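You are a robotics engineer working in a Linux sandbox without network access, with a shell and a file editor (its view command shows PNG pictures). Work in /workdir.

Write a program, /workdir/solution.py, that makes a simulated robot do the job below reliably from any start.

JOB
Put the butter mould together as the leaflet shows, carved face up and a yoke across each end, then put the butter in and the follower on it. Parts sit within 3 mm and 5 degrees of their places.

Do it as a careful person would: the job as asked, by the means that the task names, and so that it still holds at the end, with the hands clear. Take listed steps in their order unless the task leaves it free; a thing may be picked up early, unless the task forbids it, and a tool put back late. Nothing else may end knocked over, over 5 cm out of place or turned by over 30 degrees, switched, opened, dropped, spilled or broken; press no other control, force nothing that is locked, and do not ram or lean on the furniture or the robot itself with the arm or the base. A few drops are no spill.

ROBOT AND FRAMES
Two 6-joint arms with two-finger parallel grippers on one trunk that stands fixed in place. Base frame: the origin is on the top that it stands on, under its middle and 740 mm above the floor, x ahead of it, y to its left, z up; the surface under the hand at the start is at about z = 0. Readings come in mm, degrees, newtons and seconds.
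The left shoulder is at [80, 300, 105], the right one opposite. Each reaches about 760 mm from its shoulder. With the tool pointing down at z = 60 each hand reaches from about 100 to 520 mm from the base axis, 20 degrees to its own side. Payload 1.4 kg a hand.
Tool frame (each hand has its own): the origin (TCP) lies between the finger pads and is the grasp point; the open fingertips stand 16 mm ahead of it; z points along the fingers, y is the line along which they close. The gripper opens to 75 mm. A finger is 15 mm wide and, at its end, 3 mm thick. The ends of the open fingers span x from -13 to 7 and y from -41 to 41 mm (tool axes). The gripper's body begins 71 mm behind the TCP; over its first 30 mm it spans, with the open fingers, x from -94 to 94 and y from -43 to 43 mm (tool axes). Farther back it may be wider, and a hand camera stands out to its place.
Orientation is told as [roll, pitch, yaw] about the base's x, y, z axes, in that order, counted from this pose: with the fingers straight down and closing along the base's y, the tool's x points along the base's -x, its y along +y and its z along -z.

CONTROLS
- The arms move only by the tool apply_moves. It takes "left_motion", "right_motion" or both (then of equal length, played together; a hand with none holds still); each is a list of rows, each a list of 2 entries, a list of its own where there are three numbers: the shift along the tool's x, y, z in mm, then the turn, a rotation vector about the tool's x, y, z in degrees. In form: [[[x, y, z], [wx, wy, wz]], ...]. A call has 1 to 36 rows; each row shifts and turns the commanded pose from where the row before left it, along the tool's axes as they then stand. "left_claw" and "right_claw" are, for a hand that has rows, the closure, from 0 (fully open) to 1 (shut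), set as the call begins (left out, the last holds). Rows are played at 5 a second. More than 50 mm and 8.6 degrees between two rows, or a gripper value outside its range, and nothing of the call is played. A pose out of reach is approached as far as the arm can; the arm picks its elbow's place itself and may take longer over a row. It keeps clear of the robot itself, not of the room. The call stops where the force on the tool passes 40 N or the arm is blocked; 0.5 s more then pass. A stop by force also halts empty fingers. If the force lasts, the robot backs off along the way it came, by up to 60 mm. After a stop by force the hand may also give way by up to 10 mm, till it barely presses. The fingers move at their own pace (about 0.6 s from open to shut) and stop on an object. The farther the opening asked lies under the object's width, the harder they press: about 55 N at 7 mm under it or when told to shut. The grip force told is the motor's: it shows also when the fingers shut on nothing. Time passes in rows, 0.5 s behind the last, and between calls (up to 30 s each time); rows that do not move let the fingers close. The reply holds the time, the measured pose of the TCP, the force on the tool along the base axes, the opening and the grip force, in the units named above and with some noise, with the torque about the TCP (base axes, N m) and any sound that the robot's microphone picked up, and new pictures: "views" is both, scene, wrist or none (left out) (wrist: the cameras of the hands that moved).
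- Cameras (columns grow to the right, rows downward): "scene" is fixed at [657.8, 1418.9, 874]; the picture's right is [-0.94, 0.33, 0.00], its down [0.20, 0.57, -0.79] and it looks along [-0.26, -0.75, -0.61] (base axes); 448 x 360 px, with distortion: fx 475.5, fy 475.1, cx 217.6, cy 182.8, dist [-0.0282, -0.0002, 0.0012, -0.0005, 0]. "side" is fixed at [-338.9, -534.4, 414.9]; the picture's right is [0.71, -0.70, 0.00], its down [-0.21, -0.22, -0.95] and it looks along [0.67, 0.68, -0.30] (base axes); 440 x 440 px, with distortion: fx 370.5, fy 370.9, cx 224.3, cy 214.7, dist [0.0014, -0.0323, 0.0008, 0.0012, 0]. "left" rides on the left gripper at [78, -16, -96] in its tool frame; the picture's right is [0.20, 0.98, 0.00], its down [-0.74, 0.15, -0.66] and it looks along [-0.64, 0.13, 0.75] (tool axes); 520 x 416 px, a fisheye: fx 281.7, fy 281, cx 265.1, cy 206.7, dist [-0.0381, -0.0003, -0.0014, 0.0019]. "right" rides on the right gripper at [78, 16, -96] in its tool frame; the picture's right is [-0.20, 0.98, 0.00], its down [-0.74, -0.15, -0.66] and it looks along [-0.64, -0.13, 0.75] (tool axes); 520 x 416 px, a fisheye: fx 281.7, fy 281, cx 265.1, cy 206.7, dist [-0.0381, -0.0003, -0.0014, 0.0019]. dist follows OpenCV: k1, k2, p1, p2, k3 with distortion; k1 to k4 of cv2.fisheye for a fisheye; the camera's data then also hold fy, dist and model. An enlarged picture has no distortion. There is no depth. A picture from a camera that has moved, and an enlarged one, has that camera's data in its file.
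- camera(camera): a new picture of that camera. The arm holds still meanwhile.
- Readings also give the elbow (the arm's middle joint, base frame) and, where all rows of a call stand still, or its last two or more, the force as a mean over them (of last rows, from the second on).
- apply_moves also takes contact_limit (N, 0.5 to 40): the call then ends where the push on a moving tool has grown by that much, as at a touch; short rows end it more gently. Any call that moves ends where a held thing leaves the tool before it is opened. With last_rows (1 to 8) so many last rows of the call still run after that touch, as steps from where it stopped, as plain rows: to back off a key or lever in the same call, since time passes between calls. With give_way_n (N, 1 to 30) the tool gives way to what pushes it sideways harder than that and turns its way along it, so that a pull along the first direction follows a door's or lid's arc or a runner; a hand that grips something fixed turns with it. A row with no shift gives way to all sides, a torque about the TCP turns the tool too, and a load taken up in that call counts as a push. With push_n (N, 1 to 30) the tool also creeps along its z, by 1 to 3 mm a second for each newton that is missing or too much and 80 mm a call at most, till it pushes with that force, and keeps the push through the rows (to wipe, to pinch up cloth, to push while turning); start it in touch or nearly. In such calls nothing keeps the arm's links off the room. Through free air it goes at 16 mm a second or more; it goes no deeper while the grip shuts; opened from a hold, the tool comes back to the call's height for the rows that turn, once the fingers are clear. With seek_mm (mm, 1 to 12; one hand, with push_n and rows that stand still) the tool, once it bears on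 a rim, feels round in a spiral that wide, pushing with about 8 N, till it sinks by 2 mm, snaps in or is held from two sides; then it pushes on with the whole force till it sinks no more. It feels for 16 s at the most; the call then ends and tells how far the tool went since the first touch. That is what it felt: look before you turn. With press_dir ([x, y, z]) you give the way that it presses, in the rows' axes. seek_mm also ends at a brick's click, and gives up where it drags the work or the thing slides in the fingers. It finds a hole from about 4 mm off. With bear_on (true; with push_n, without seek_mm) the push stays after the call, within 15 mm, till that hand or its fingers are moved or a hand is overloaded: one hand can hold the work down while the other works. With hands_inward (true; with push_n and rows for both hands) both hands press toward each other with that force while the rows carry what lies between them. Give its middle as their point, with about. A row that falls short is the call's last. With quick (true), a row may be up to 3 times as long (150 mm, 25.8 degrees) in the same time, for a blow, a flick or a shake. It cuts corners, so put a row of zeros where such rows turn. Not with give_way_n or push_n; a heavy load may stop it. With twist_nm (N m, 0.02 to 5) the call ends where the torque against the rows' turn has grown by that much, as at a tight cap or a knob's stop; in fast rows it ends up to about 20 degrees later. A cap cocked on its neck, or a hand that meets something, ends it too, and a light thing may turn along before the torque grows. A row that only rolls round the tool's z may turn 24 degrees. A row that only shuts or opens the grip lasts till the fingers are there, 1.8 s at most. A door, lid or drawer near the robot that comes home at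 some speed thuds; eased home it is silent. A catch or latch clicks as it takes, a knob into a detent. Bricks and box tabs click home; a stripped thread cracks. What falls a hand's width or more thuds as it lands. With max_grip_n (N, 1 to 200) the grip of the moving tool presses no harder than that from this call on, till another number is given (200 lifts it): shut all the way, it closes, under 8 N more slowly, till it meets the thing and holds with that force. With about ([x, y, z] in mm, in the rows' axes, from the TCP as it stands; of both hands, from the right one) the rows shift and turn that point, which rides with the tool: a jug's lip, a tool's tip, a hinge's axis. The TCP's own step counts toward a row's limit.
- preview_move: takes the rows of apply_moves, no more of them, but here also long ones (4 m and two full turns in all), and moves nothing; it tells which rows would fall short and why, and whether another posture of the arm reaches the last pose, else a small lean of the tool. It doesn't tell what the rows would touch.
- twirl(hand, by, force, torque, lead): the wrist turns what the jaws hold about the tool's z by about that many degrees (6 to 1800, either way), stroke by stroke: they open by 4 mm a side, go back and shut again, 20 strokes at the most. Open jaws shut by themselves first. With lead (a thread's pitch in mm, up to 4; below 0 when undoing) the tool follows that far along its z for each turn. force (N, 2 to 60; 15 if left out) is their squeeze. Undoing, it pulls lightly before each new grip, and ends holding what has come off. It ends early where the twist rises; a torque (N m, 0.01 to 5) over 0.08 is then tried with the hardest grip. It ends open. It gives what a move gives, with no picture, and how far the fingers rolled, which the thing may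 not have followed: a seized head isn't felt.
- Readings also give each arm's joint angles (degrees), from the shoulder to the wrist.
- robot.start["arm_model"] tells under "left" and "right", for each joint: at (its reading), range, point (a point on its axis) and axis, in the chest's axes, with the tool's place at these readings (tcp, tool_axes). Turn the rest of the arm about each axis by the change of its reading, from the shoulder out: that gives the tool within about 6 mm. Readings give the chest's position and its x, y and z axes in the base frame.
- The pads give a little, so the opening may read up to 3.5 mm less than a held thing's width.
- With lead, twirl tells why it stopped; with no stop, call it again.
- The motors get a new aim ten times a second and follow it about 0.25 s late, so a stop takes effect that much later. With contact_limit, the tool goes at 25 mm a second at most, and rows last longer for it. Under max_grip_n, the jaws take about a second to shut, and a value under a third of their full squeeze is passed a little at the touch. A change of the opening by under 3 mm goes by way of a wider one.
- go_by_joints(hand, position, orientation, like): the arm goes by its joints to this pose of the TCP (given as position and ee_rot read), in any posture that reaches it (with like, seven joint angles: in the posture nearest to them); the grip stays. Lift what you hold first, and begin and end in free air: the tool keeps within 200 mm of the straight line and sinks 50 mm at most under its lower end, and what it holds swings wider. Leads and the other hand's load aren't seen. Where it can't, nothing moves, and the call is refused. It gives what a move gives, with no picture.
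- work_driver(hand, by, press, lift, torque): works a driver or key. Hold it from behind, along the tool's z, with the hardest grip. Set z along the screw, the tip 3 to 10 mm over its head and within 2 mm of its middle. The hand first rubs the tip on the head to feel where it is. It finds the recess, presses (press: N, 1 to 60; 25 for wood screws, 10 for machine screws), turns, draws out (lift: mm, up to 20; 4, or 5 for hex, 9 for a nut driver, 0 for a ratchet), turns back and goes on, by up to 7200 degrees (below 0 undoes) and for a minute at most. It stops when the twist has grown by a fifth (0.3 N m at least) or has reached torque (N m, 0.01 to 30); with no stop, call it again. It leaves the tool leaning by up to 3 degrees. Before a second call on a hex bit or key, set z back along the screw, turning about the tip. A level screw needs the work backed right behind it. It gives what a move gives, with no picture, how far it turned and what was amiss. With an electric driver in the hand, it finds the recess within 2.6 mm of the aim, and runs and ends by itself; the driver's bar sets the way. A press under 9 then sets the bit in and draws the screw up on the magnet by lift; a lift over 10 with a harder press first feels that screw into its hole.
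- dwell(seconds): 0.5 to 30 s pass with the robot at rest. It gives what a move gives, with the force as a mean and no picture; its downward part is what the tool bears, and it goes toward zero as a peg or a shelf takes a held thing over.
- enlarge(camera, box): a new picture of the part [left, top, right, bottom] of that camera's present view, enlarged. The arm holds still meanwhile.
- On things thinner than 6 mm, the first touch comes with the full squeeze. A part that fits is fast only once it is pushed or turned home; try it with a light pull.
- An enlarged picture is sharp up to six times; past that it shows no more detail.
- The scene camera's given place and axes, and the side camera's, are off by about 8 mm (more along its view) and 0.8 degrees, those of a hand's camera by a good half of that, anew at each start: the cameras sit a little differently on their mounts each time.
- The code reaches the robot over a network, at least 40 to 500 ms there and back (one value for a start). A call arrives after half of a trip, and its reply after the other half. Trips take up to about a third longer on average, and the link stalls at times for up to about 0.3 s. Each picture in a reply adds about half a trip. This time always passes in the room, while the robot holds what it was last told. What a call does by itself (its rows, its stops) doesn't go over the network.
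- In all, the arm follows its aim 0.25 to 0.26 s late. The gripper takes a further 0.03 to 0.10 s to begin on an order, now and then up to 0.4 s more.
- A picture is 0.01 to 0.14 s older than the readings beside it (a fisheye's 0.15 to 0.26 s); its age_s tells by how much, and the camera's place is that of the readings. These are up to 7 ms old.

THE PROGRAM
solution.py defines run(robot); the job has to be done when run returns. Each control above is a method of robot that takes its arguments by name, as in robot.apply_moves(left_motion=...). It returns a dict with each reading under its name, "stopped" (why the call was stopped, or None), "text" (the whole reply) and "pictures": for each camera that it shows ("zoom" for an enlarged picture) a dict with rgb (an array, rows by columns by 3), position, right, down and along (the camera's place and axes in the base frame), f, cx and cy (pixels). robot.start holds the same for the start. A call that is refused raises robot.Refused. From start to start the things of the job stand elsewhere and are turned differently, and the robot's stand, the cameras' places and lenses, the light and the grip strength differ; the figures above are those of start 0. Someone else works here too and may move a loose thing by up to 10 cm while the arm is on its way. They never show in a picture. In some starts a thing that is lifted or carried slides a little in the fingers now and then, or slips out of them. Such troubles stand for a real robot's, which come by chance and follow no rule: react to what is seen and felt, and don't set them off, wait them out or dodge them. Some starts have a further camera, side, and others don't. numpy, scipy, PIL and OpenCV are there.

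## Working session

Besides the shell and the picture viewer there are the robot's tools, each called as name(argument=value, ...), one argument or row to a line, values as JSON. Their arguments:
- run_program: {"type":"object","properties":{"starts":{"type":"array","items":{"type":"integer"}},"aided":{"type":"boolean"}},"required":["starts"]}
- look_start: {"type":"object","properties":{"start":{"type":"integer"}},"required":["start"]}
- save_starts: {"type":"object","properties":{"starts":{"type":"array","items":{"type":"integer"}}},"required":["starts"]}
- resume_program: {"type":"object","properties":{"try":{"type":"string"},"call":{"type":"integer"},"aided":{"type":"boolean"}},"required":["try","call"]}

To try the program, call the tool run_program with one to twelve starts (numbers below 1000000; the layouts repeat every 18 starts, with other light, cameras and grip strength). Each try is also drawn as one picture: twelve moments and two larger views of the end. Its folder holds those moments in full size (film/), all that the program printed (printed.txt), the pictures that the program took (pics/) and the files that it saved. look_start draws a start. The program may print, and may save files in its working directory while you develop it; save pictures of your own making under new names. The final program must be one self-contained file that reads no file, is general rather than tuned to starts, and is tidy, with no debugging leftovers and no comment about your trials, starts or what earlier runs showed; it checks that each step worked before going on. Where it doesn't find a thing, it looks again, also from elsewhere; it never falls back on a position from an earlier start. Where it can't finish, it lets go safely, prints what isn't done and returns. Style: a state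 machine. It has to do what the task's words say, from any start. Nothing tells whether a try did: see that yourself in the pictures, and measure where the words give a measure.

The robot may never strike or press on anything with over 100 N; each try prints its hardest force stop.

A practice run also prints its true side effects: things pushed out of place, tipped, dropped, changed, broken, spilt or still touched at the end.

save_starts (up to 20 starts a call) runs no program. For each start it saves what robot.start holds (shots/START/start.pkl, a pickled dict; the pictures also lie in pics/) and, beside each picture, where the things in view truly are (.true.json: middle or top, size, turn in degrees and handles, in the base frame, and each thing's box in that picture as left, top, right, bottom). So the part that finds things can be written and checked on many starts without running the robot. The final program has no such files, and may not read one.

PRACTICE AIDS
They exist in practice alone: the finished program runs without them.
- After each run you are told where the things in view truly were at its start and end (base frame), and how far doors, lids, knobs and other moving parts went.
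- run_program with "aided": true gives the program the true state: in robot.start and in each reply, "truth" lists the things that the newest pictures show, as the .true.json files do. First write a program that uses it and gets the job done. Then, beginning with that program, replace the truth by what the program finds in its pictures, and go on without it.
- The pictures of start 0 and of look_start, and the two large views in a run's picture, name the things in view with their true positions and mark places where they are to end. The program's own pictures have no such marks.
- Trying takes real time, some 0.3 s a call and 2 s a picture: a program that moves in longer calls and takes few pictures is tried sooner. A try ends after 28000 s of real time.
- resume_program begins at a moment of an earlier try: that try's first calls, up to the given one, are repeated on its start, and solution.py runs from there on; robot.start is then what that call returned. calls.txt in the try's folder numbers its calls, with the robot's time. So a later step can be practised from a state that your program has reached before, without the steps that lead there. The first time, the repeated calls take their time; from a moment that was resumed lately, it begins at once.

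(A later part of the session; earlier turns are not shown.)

View /workdir/dev/scenes0.png

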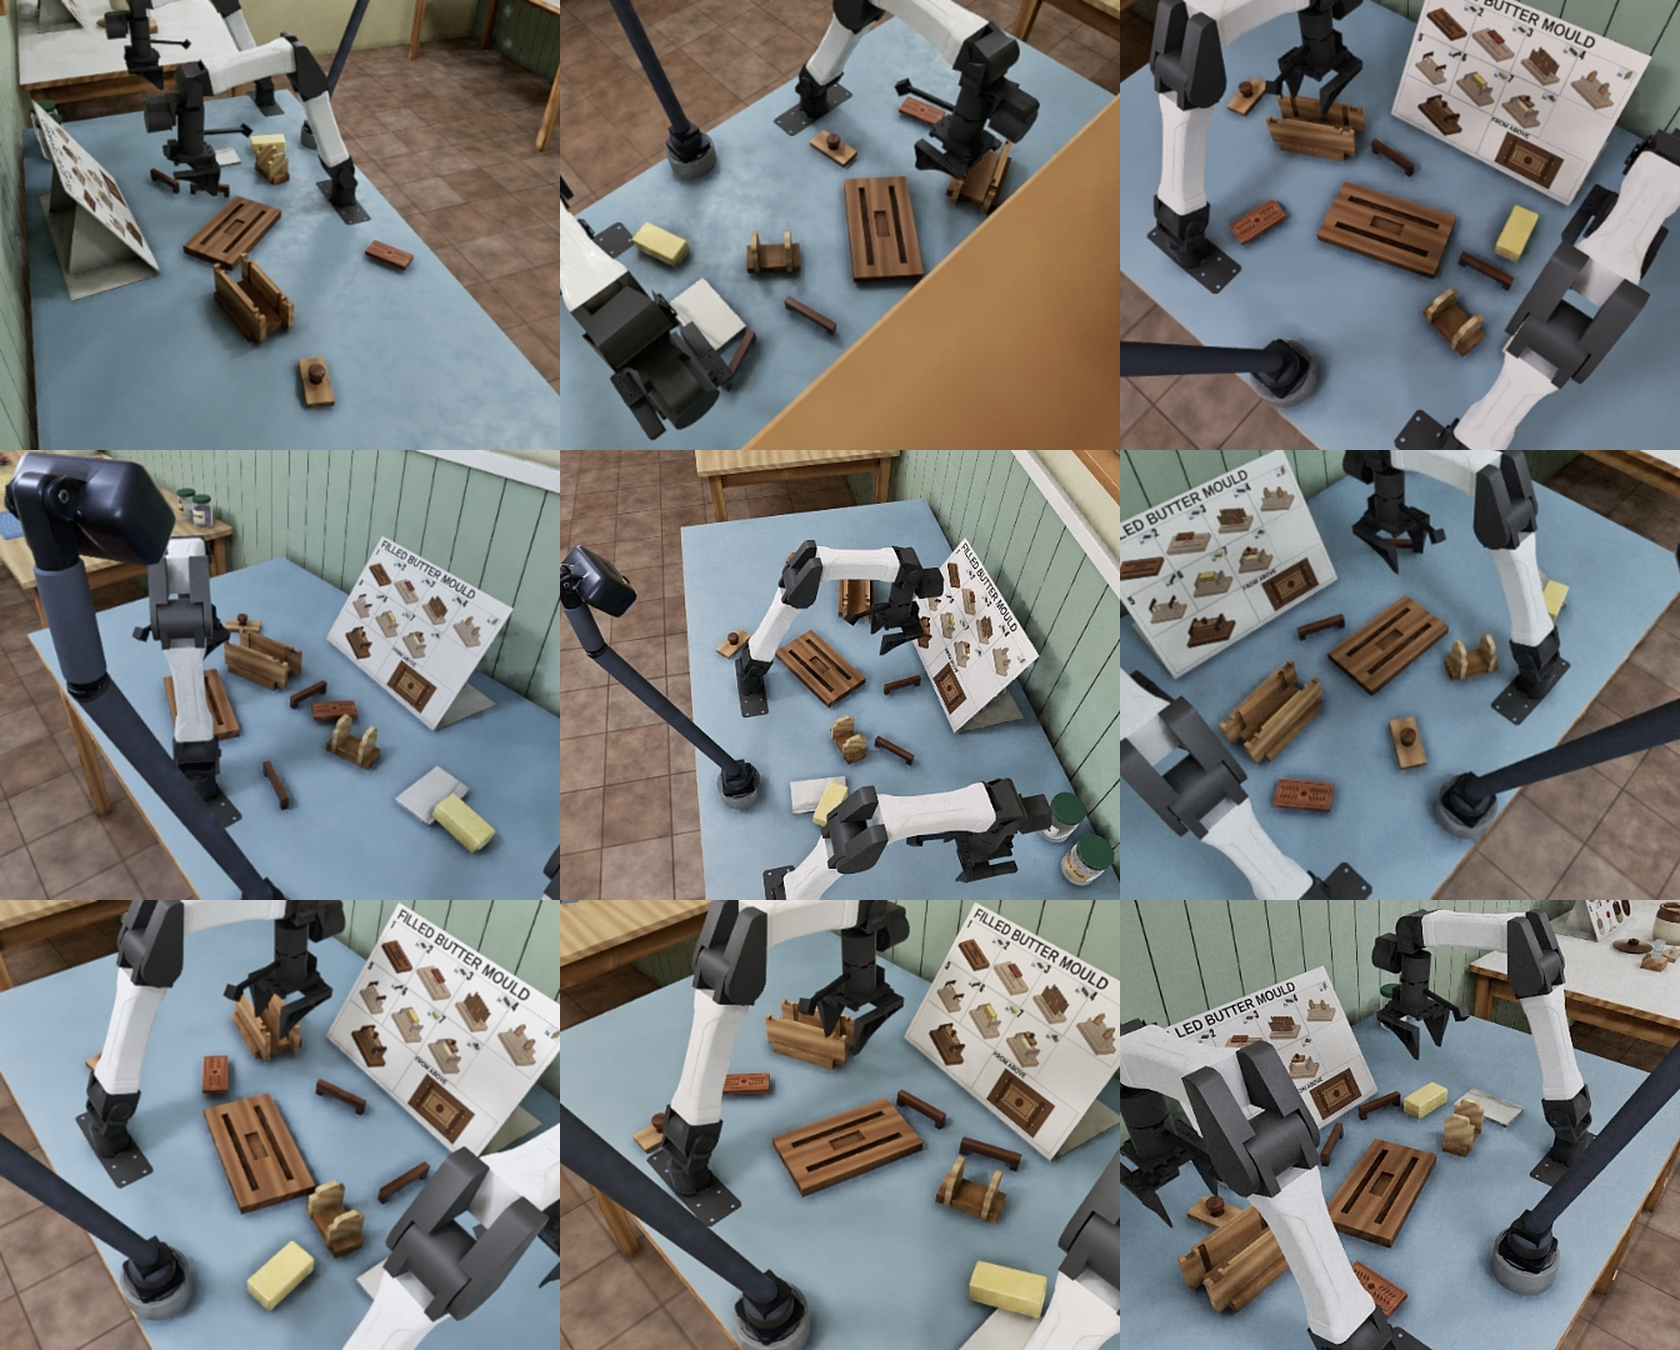

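View /workdir/dev/scenes1.png

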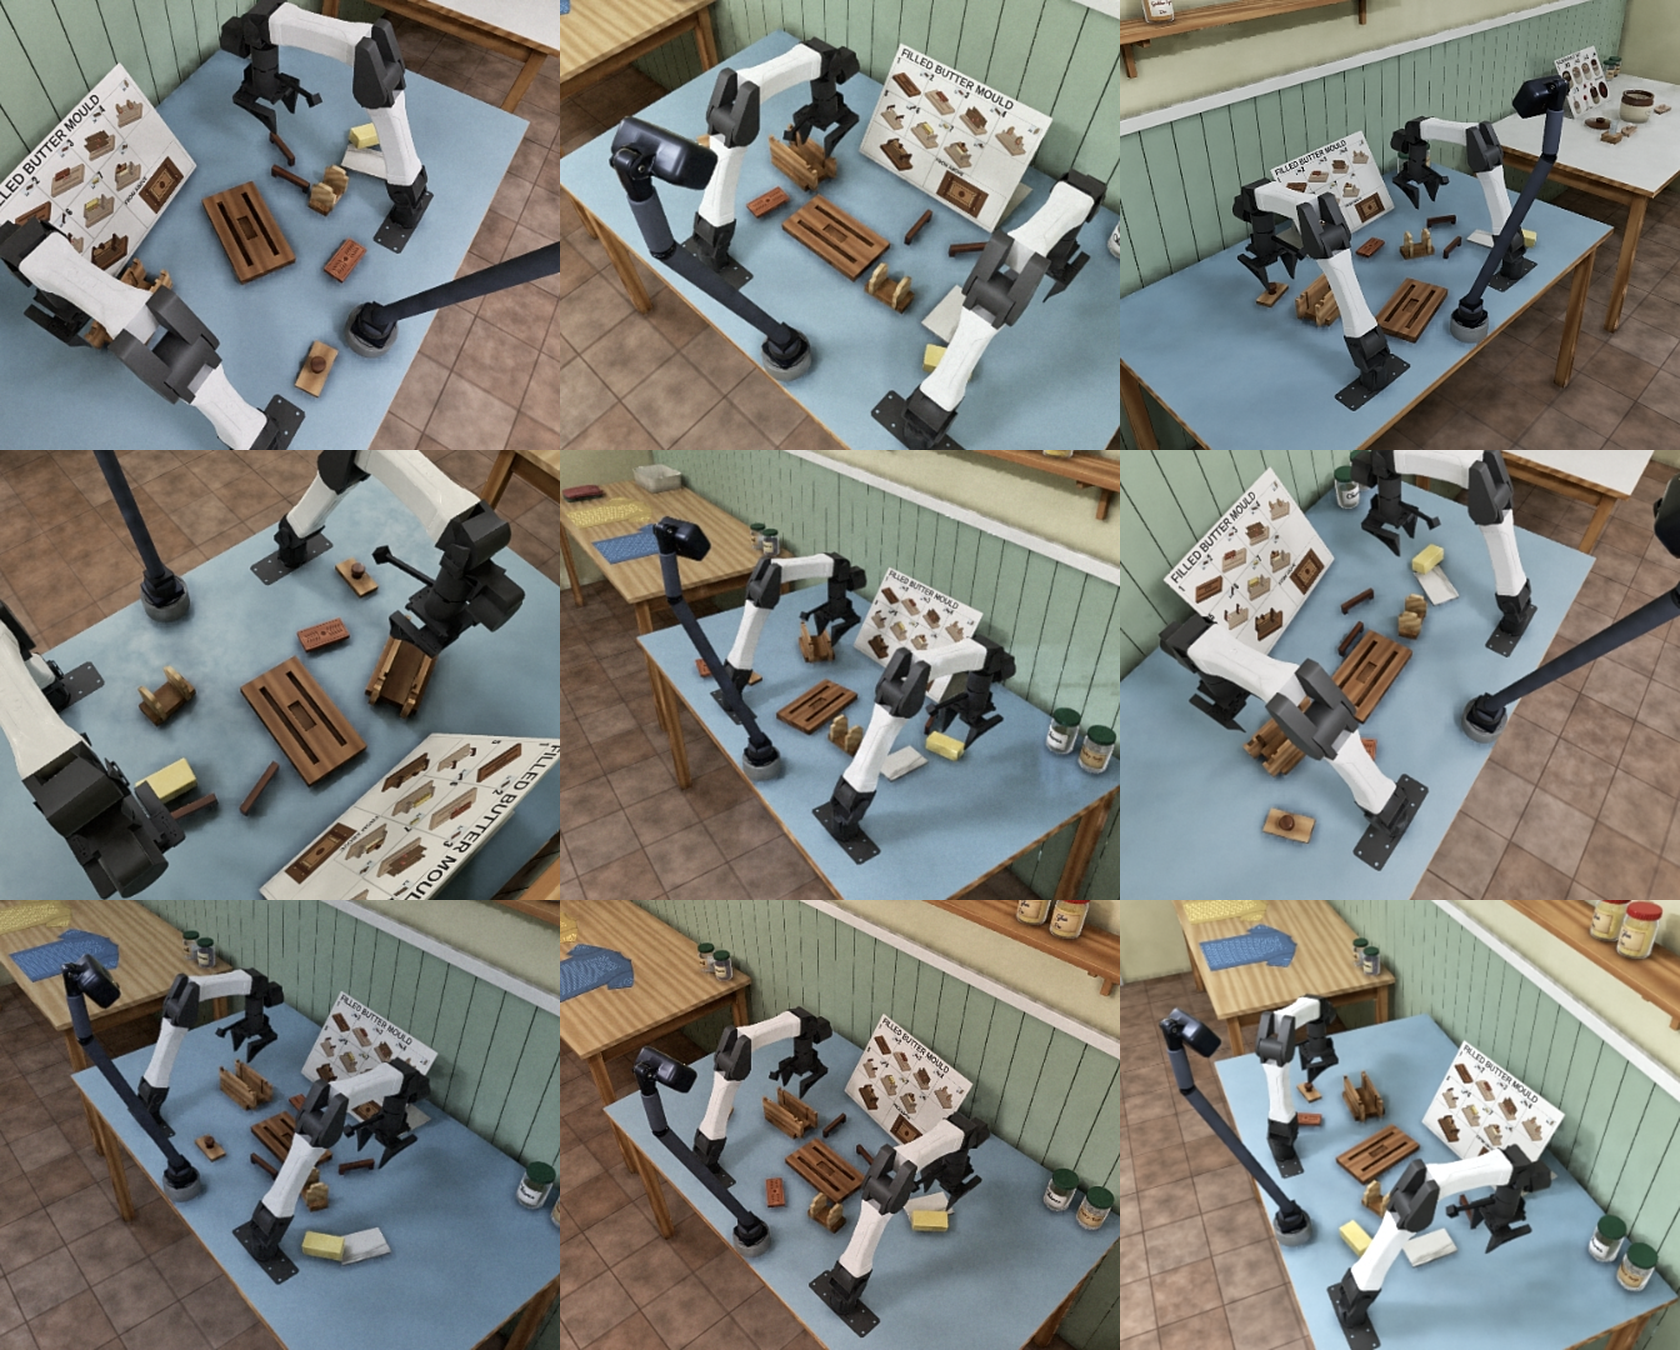

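```bash
cd /workdir; cat > solution.py <<'E'
import numpy as np
from PIL import Image
def run(robot):
    def z(cam, box, name):
        r = robot.enlarge(camera=cam, box=box)
        p = r['pictures']['zoom']
        print(name, {k:(v.shape if k=='rgb' else v) for k,v in p.items()})
        print(r['text'])
        Image.fromarray(p['rgb']).save(name+'.png')
    print(robot.start.get('truth'))
    z('scene',[210,0,440,170],'leaf')
    z('scene',[225,0,325,80],'leaf1')
    z('scene',[310,20,410,100],'leaf2')
    z('scene',[215,40,315,120],'leaf3')
    z('scene',[285,80,385,160],'leaf4')
    z('scene',[150,135,280,230],'base')
    z('scene',[110,60,210,140],'sides')
    z('scene',[230,195,330,290],'ends')
    z('scene',[80,150,150,205],'print')
    z('scene',[70,50,130,100],'foll')
    z('scene',[190,100,250,150],'yoke')
E
```

```text
(no output)
```

run_program(
  starts=[2],
  aided=true,
)

```text
start 2: the program ran to its end; ended at 10 s after 11 calls; force stops 0; side effects: none; picture: runs/002_start2/film.png
truly, at the start (base frame, mm): mould base middle [318.0, 41.0, 11.0], turned 107.0 degrees; carved print block middle [178.0, 243.0, 10.0], turned -14.0 degrees; side board middle [439.0, 311.0, 42.0], turned -65.0 degrees; end board middle [232.0, -195.0, 44.0], turned -102.0 degrees; dark yoke middle [354.0, -155.0, 16.0], turned 6.0 degrees; side board middle [381.0, 284.0, 42.0], turned 115.0 degrees; end board middle [244.0, -136.0, 44.0], turned -102.0 degrees; dark yoke middle [451.0, 133.0, 16.0], turned 178.0 degrees; block of cold butter middle [452.0, -158.0, 18.0], turned 10.0 degrees; follower with a knob middle [396.0, 496.0, 21.0], turned 11.0 degrees; side board holder middle [410.0, 297.0, 11.0], turned -65.0 degrees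; marble slab middle [315.0, -295.0, 5.0], turned -90.0 degrees; end board holder middle [238.0, -166.0, 11.0], turned -102.0 degrees; leaflet middle [658.0, 10.0, 133.0], turned -87.0 degrees
truly, at the end (base frame, mm): mould base middle [318.0, 41.0, 11.0], turned 107.0 degrees; carved print block middle [178.0, 243.0, 10.0], turned -14.0 degrees; side board middle [439.0, 311.0, 42.0], turned -65.0 degrees; end board middle [232.0, -195.0, 44.0], turned -102.0 degrees; dark yoke middle [354.0, -155.0, 16.0], turned 6.0 degrees; side board middle [381.0, 284.0, 42.0], turned 115.0 degrees; end board middle [244.0, -136.0, 44.0], turned -102.0 degrees; dark yoke middle [451.0, 133.0, 16.0], turned 178.0 degrees; block of cold butter middle [452.0, -158.0, 18.0], turned 10.0 degrees; follower with a knob middle [396.0, 496.0, 21.0], turned 11.0 degrees; side board holder middle [410.0, 297.0, 11.0], turned -65.0 degrees; marble slab middle [315.0, -295.0, 5.0], turned -90.0 degrees; end board holder middle [238.0, -166.0, 11.0], turned -102.0 degrees; leaflet middle [658.0, 10.0, 133.0], turned -87.0 degrees
 has an f, cx and cy of its own
leaf3 {'position': array([ -69.8, -282.3,  888.1]), 'right': array([ 0.6123, -0.7906,  0.    ]), 'down': array([-0.6814, -0.5277, -0.5073]), 'along': array([ 0.4011,  0.3106, -0.8618]), 'f': 1871.0, 'cx': 12.6, 'cy': 636.9, 'age_s': 0.121, 'rgb': (358, 448, 3)}
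4.43 times; it has an f, cx and cy of its own
leaf4 {'position': array([ -69.8, -282.3,  888.1]), 'right': array([ 0.6123, -0.7906,  0.    ]), 'down': array([-0.6814, -0.5277, -0.5073]), 'along': array([ 0.4011,  0.3106, -0.8618]), 'f': 1869.8, 'cx': -298.7, 'cy': 459.2, 'age_s': 0.12, 'rgb': (358, 448, 3)}
4.43 times; it has an f, cx and cy of its own
base {'position': array([ -69.8, -282.3,  888.1]), 'right': array([ 0.6123, -0.7906,  0.    ]), 'down': array([-0.6814, -0.5277, -0.5073]), 'along': array([ 0.4011,  0.3106, -0.8618]), 'f': 1453.8, 'cx': 232.9, 'cy': 180.2, 'age_s': 0.103, 'rgb': (358, 448, 3)}
3.44 times; it has an f, cx and cy of its own
sides {'position': array([ -69.8, -282.3,  888.1]), 'right': array([ 0.6123, -0.7906,  0.    ]), 'down': array([-0.6814, -0.5277, -0.5073]), 'along': array([ 0.4011,  0.3106, -0.8618]), 'f': 1876.9, 'cx': 480.7, 'cy': 548.7, 'age_s': 0.112, 'rgb': (358, 448, 3)}
4.44 times; it has an f, cx and cy of its own
ends {'position': array([ -69.8, -282.3,  888.1]), 'right': array([ 0.6123, -0.7906,  0.    ]), 'down': array([-0.6814, -0.5277, -0.5073]), 'along': array([ 0.4011,  0.3106, -0.8618]), 'f': 1587.0, 'cx': -11.3, 'cy': -45.9, 'age_s': 0.108, 'rgb': (358, 448, 3)}
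3.76 times; it has an f, cx and cy of its own
print {'position': array([ -69.8, -282.3,  888.1]), 'right': array([ 0.6123, -0.7906,  0.    ]), 'down': array([-0.6814, -0.5277, -0.5073]), 'along': array([ 0.4011,  0.3106, -0.8618]), 'f': 2688.5, 'cx': 878.2, 'cy': 213.4, 'age_s': 0.127, 'rgb': (358, 448, 3)}
6.36 times; it has an f, cx and cy of its own
foll {'position': array([ -69.8, -282.3,  888.1]), 'right': array([ 0.6123, -0.7906,  0.    ]), 'down': array([-0.6814, -0.5277, -0.5073]), 'along': array([ 0.4011,  0.3106, -0.8618]), 'f': 2981.8, 'cx': 1058.1, 'cy': 944.9, 'age_s': 0.113, 'rgb': (358, 448, 3)}
7.06 times; it has an f, cx and cy of its own
yoke {'position': array([ -69.8, -282.3,  888.1]), 'right': array([ 0.6123, -0.7906,  0.    ]), 'down': array([-0.6814, -0.5277, -0.5073]), 'along': array([ 0.4011,  0.3106, -0.8618]), 'f': 3016.9, 'cx': 206.5, 'cy': 592.9, 'age_s': 0.115, 'rgb': (358, 448, 3)}
7.14 times; it has an f, cx and cy of its own
```

look_start(
  start=12,
)

```text
t: 0.0
left_position: [399.4, 295.9, 130.6]
left_ee_rot: [-0.6, -0.5, 0.5]
left_contact_force: [0.0, 0.0, -1.4]
left_ft_torque: [0.02, 0.01, 0.01]
left_grip_width: 75.1
left_grip_force: 0.2
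left_joint angles: [0.3, 24.8, 0.0, 72.9, 81.8, 89.4, 0.8]
left_elbow: [191.0, 299.0, 344.9]
right_position: [399.5, -296.5, 130.8]
right_ee_rot: [0.4, -0.5, -0.4]
right_contact_force: [-0.2, 0.5, -0.5]
right_ft_torque: [0.02, -0.01, -0.02]
right_grip_width: 75.1
right_grip_force: 0.1
right_joint angles: [0.3, 24.7, 0.0, 72.9, 81.8, 89.6, 0.7]
right_elbow: [190.0, -298.9, 345.0]
chest position: [-0.0, 0.1, 105.0]
chest axes: [[1.0, 0.0, 0.0], [0.0, 1.0, 0.0], [0.0, 0.0, 1.0]]
pictures: runs/003_start12/pics/000_scene.png, runs/003_start12/pics/000_right.png, runs/003_start12/pics/000_left.png, runs/003_start12/pics/000_side.png
```

```bash
cd /workdir; ls -R runs/002_start2; cat runs/002_start2/calls.txt; head -c 3000 runs/002_start2/printed.txt; cat > dev/mont.py <<'E'
import sys
from PIL import Image
def mont(files,out,cols=3,scale=1.0):
    ims=[Image.open(f).convert('RGB') for f in files]
    w=int(max(i.size[0] for i in ims)*scale); h=int(max(i.size[1] for i in ims)*scale)
    rows=(len(ims)+cols-1)//cols
    W=Image.new('RGB',(cols*w,rows*h))
    for j,im in enumerate(ims):
        W.paste(im.resize((int(im.size[0]*scale),int(im.size[1]*scale)),Image.LANCZOS),((j%cols)*w,(j//cols)*h))
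    W.save(out)
if __name__=='__main__':
    mont(sys.argv[4:],sys.argv[1],int(sys.argv[2]),float(sys.argv[3]))
E
cd runs/002_start2; python3 ../../dev/mont.py ../../dev/m1.png 2 1.8 leaf1.png leaf2.png leaf3.png leaf4.png;  python3 ../../dev/mont.py ../../dev/m2.png 3 1.3 base.png sides.png ends.png print.png foll.png yoke.png
```

```text
runs/002_start2:
base.png
calls.txt
ends.png
film
film.png
foll.png
leaf.png
leaf1.png
leaf2.png
leaf3.png
leaf4.png
pics
print.png
printed.txt
sides.png
solution.py
yoke.png

runs/002_start2/film:
00_0s.png
01_0s.png
02_0s.png
03_6s.png
04_6s.png
05_6s.png
06_6s.png
07_6s.png
08_6s.png
09_10s.png
10_10s.png
11_10s.png

runs/002_start2/pics:
000_left.json
000_left.png
000_right.json
000_right.png
000_scene.json
000_scene.png
000_side.json
000_side.png
001_zoom.json
001_zoom.png
002_zoom.json
002_zoom.png
003_zoom.json
003_zoom.png
004_zoom.json
004_zoom.png
005_zoom.json
005_zoom.png
006_zoom.json
006_zoom.png
007_zoom.json
007_zoom.png
009_zoom.json
009_zoom.png
010_zoom.json
010_zoom.png
011_zoom.json
011_zoom.png
012_zoom.json
012_zoom.png
1 0.4 s enlarge
2 1.3 s enlarge
3 2.2 s enlarge
4 3.0 s enlarge
5 4.0 s enlarge
6 4.8 s enlarge
7 5.7 s enlarge
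8 6.5 s enlarge
9 7.4 s enlarge
10 8.2 s enlarge
11 9.2 s enlarge
[{'name': 'mould base', 'centre': [318.0, 41.0, 11.0], 'size': [230.0, 130.0, 22.0], 'yaw': 107.0, 'tilt': 0, 'foot_top_z': [0.0, 22.0]}, {'name': 'carved print block', 'centre': [178.0, 243.0, 10.0], 'size': [98.0, 49.0, 19.0], 'yaw': -14.0, 'tilt': 0, 'foot_top_z': [0.0, 19.0]}, {'name': 'side board', 'centre': [439.0, 311.0, 42.0], 'size': [180.0, 12.0, 67.0], 'yaw': -65.0, 'tilt': 0, 'foot_top_z': [8.0, 75.0]}, {'name': 'end board', 'centre': [232.0, -195.0, 44.0], 'size': [10.0, 59.0, 72.0], 'yaw': -102.0, 'tilt': 0, 'foot_top_z': [8.0, 80.0]}, {'name': 'dark yoke', 'centre': [354.0, -155.0, 16.0], 'size': [14.0, 102.0, 32.0], 'yaw': 6.0, 'tilt': 0, 'foot_top_z': [0.0, 32.0]}, {'name': 'side board', 'centre': [381.0, 284.0, 42.0], 'size': [180.0, 12.0, 67.0], 'yaw': 115.0, 'tilt': 0, 'foot_top_z': [8.0, 75.0]}, {'name': 'end board', 'centre': [244.0, -136.0, 44.0], 'size': [10.0, 59.0, 72.0], 'yaw': -102.0, 'tilt': 0, 'foot_top_z': [8.0, 80.0]}, {'name': 'dark yoke', 'centre': [451.0, 133.0, 16.0], 'size': [14.0, 102.0, 32.0], 'yaw': 178.0, 'tilt': 0, 'foot_top_z': [0.0, 32.0]}, {'name': 'block of cold butter', 'centre': [452.0, -158.0, 18.0], 'size': [96.0, 47.0, 36.0], 'yaw': 10.0, 'tilt': 0, 'foot_top_z': [0.0, 36.0]}, {'name': 'follower with a knob', 'centre': [396.0, 496.0, 21.0], 'size': [98.0, 49.0, 42.0], 'yaw': 11.0, 'tilt': 0, 'foot_top_z': [0.0, 42.0]}, {'name': 'side board holder', 'centre': [410.0, 297.0, 11.0], 'size': [140.0, 104.0, 22.0], 'yaw': -65.0, 'tilt': 0, 'foot_top_z': [0.0, 22.0]}, {'name': 'marble slab', 'centre': [315.0, -295.0, 5.0], 'size': [80.0, 130.0, 10.0], 'yaw': -90.0, 'tilt': 0, 'foot_top_z': [0.0, 10.0]}, {'name': 'end board holder', 'centre': [238.0, -166.0, 11.0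], 'size': [100.0, 50.0, 22.0], 'yaw': -102.0, 'tilt': 0, 'foot_top_z': [0.0, 22.0]}, {'name': 'leaflet', 'centre': [658.0, 10.0, 133.0], 'size': [420.0, 193.0, 265.0], 'yaw': -87.0, 'tilt': 0, 'foot_top_z': [0.0, 265.0]}]
leaf {'position': array([ -69.8, -282.3,  888.1]), 'right': array([ 0.6123, -0.7906,  0.    ]), 'down': array([-0.6814, -0.5277, -0.5073]), 'along': array([ 0.4011,  0.3106, -0.8618]), 'f': 810.5, 'cx': 14.5, 'cy': 361.8, 'age_s': 0.117, 'rgb': (358, 448, 3)}
1.92 times; it has an f, cx and cy of its own
leaf1 {'position': array([ -69.8, -282.3,  888.1]), 'right': array([ 0.6123, -0.7906,  0.    ]), 'down': array([-0.6814, -0.5277, -0.5073]), 'along': array([ 0.4011,  0.3106, -0.8618]), 'f': 1857.4, 'cx': -30.7, 'cy': 811.8, 'age_s': 0.129, 'rgb': (358, 448, 3)}
4.40 times; it has an f, cx and cy of its own
leaf2 {'position': array([ -69.8, -282.3,  888.1]), 'right': array([ 0.6123, -0.7906,  0.    ]), 'down': array([-0.6814, -0.5277, -0.5073]), 'along': array([ 0.4011,  0.3106, -0.8618]), 'f': 1849.8, 'cx': -405.5, 'cy': 722.6, 'age_s': 0.112, 'rgb': (358, 448, 3)}
4.38 times; it has an f, cx and cy of its own
leaf3 {'position': array([ -69.8, -282.3,  888.1]), 'right': array([ 0.6123, -0.7906,  0.    ]), 'down': array([-0.681
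```

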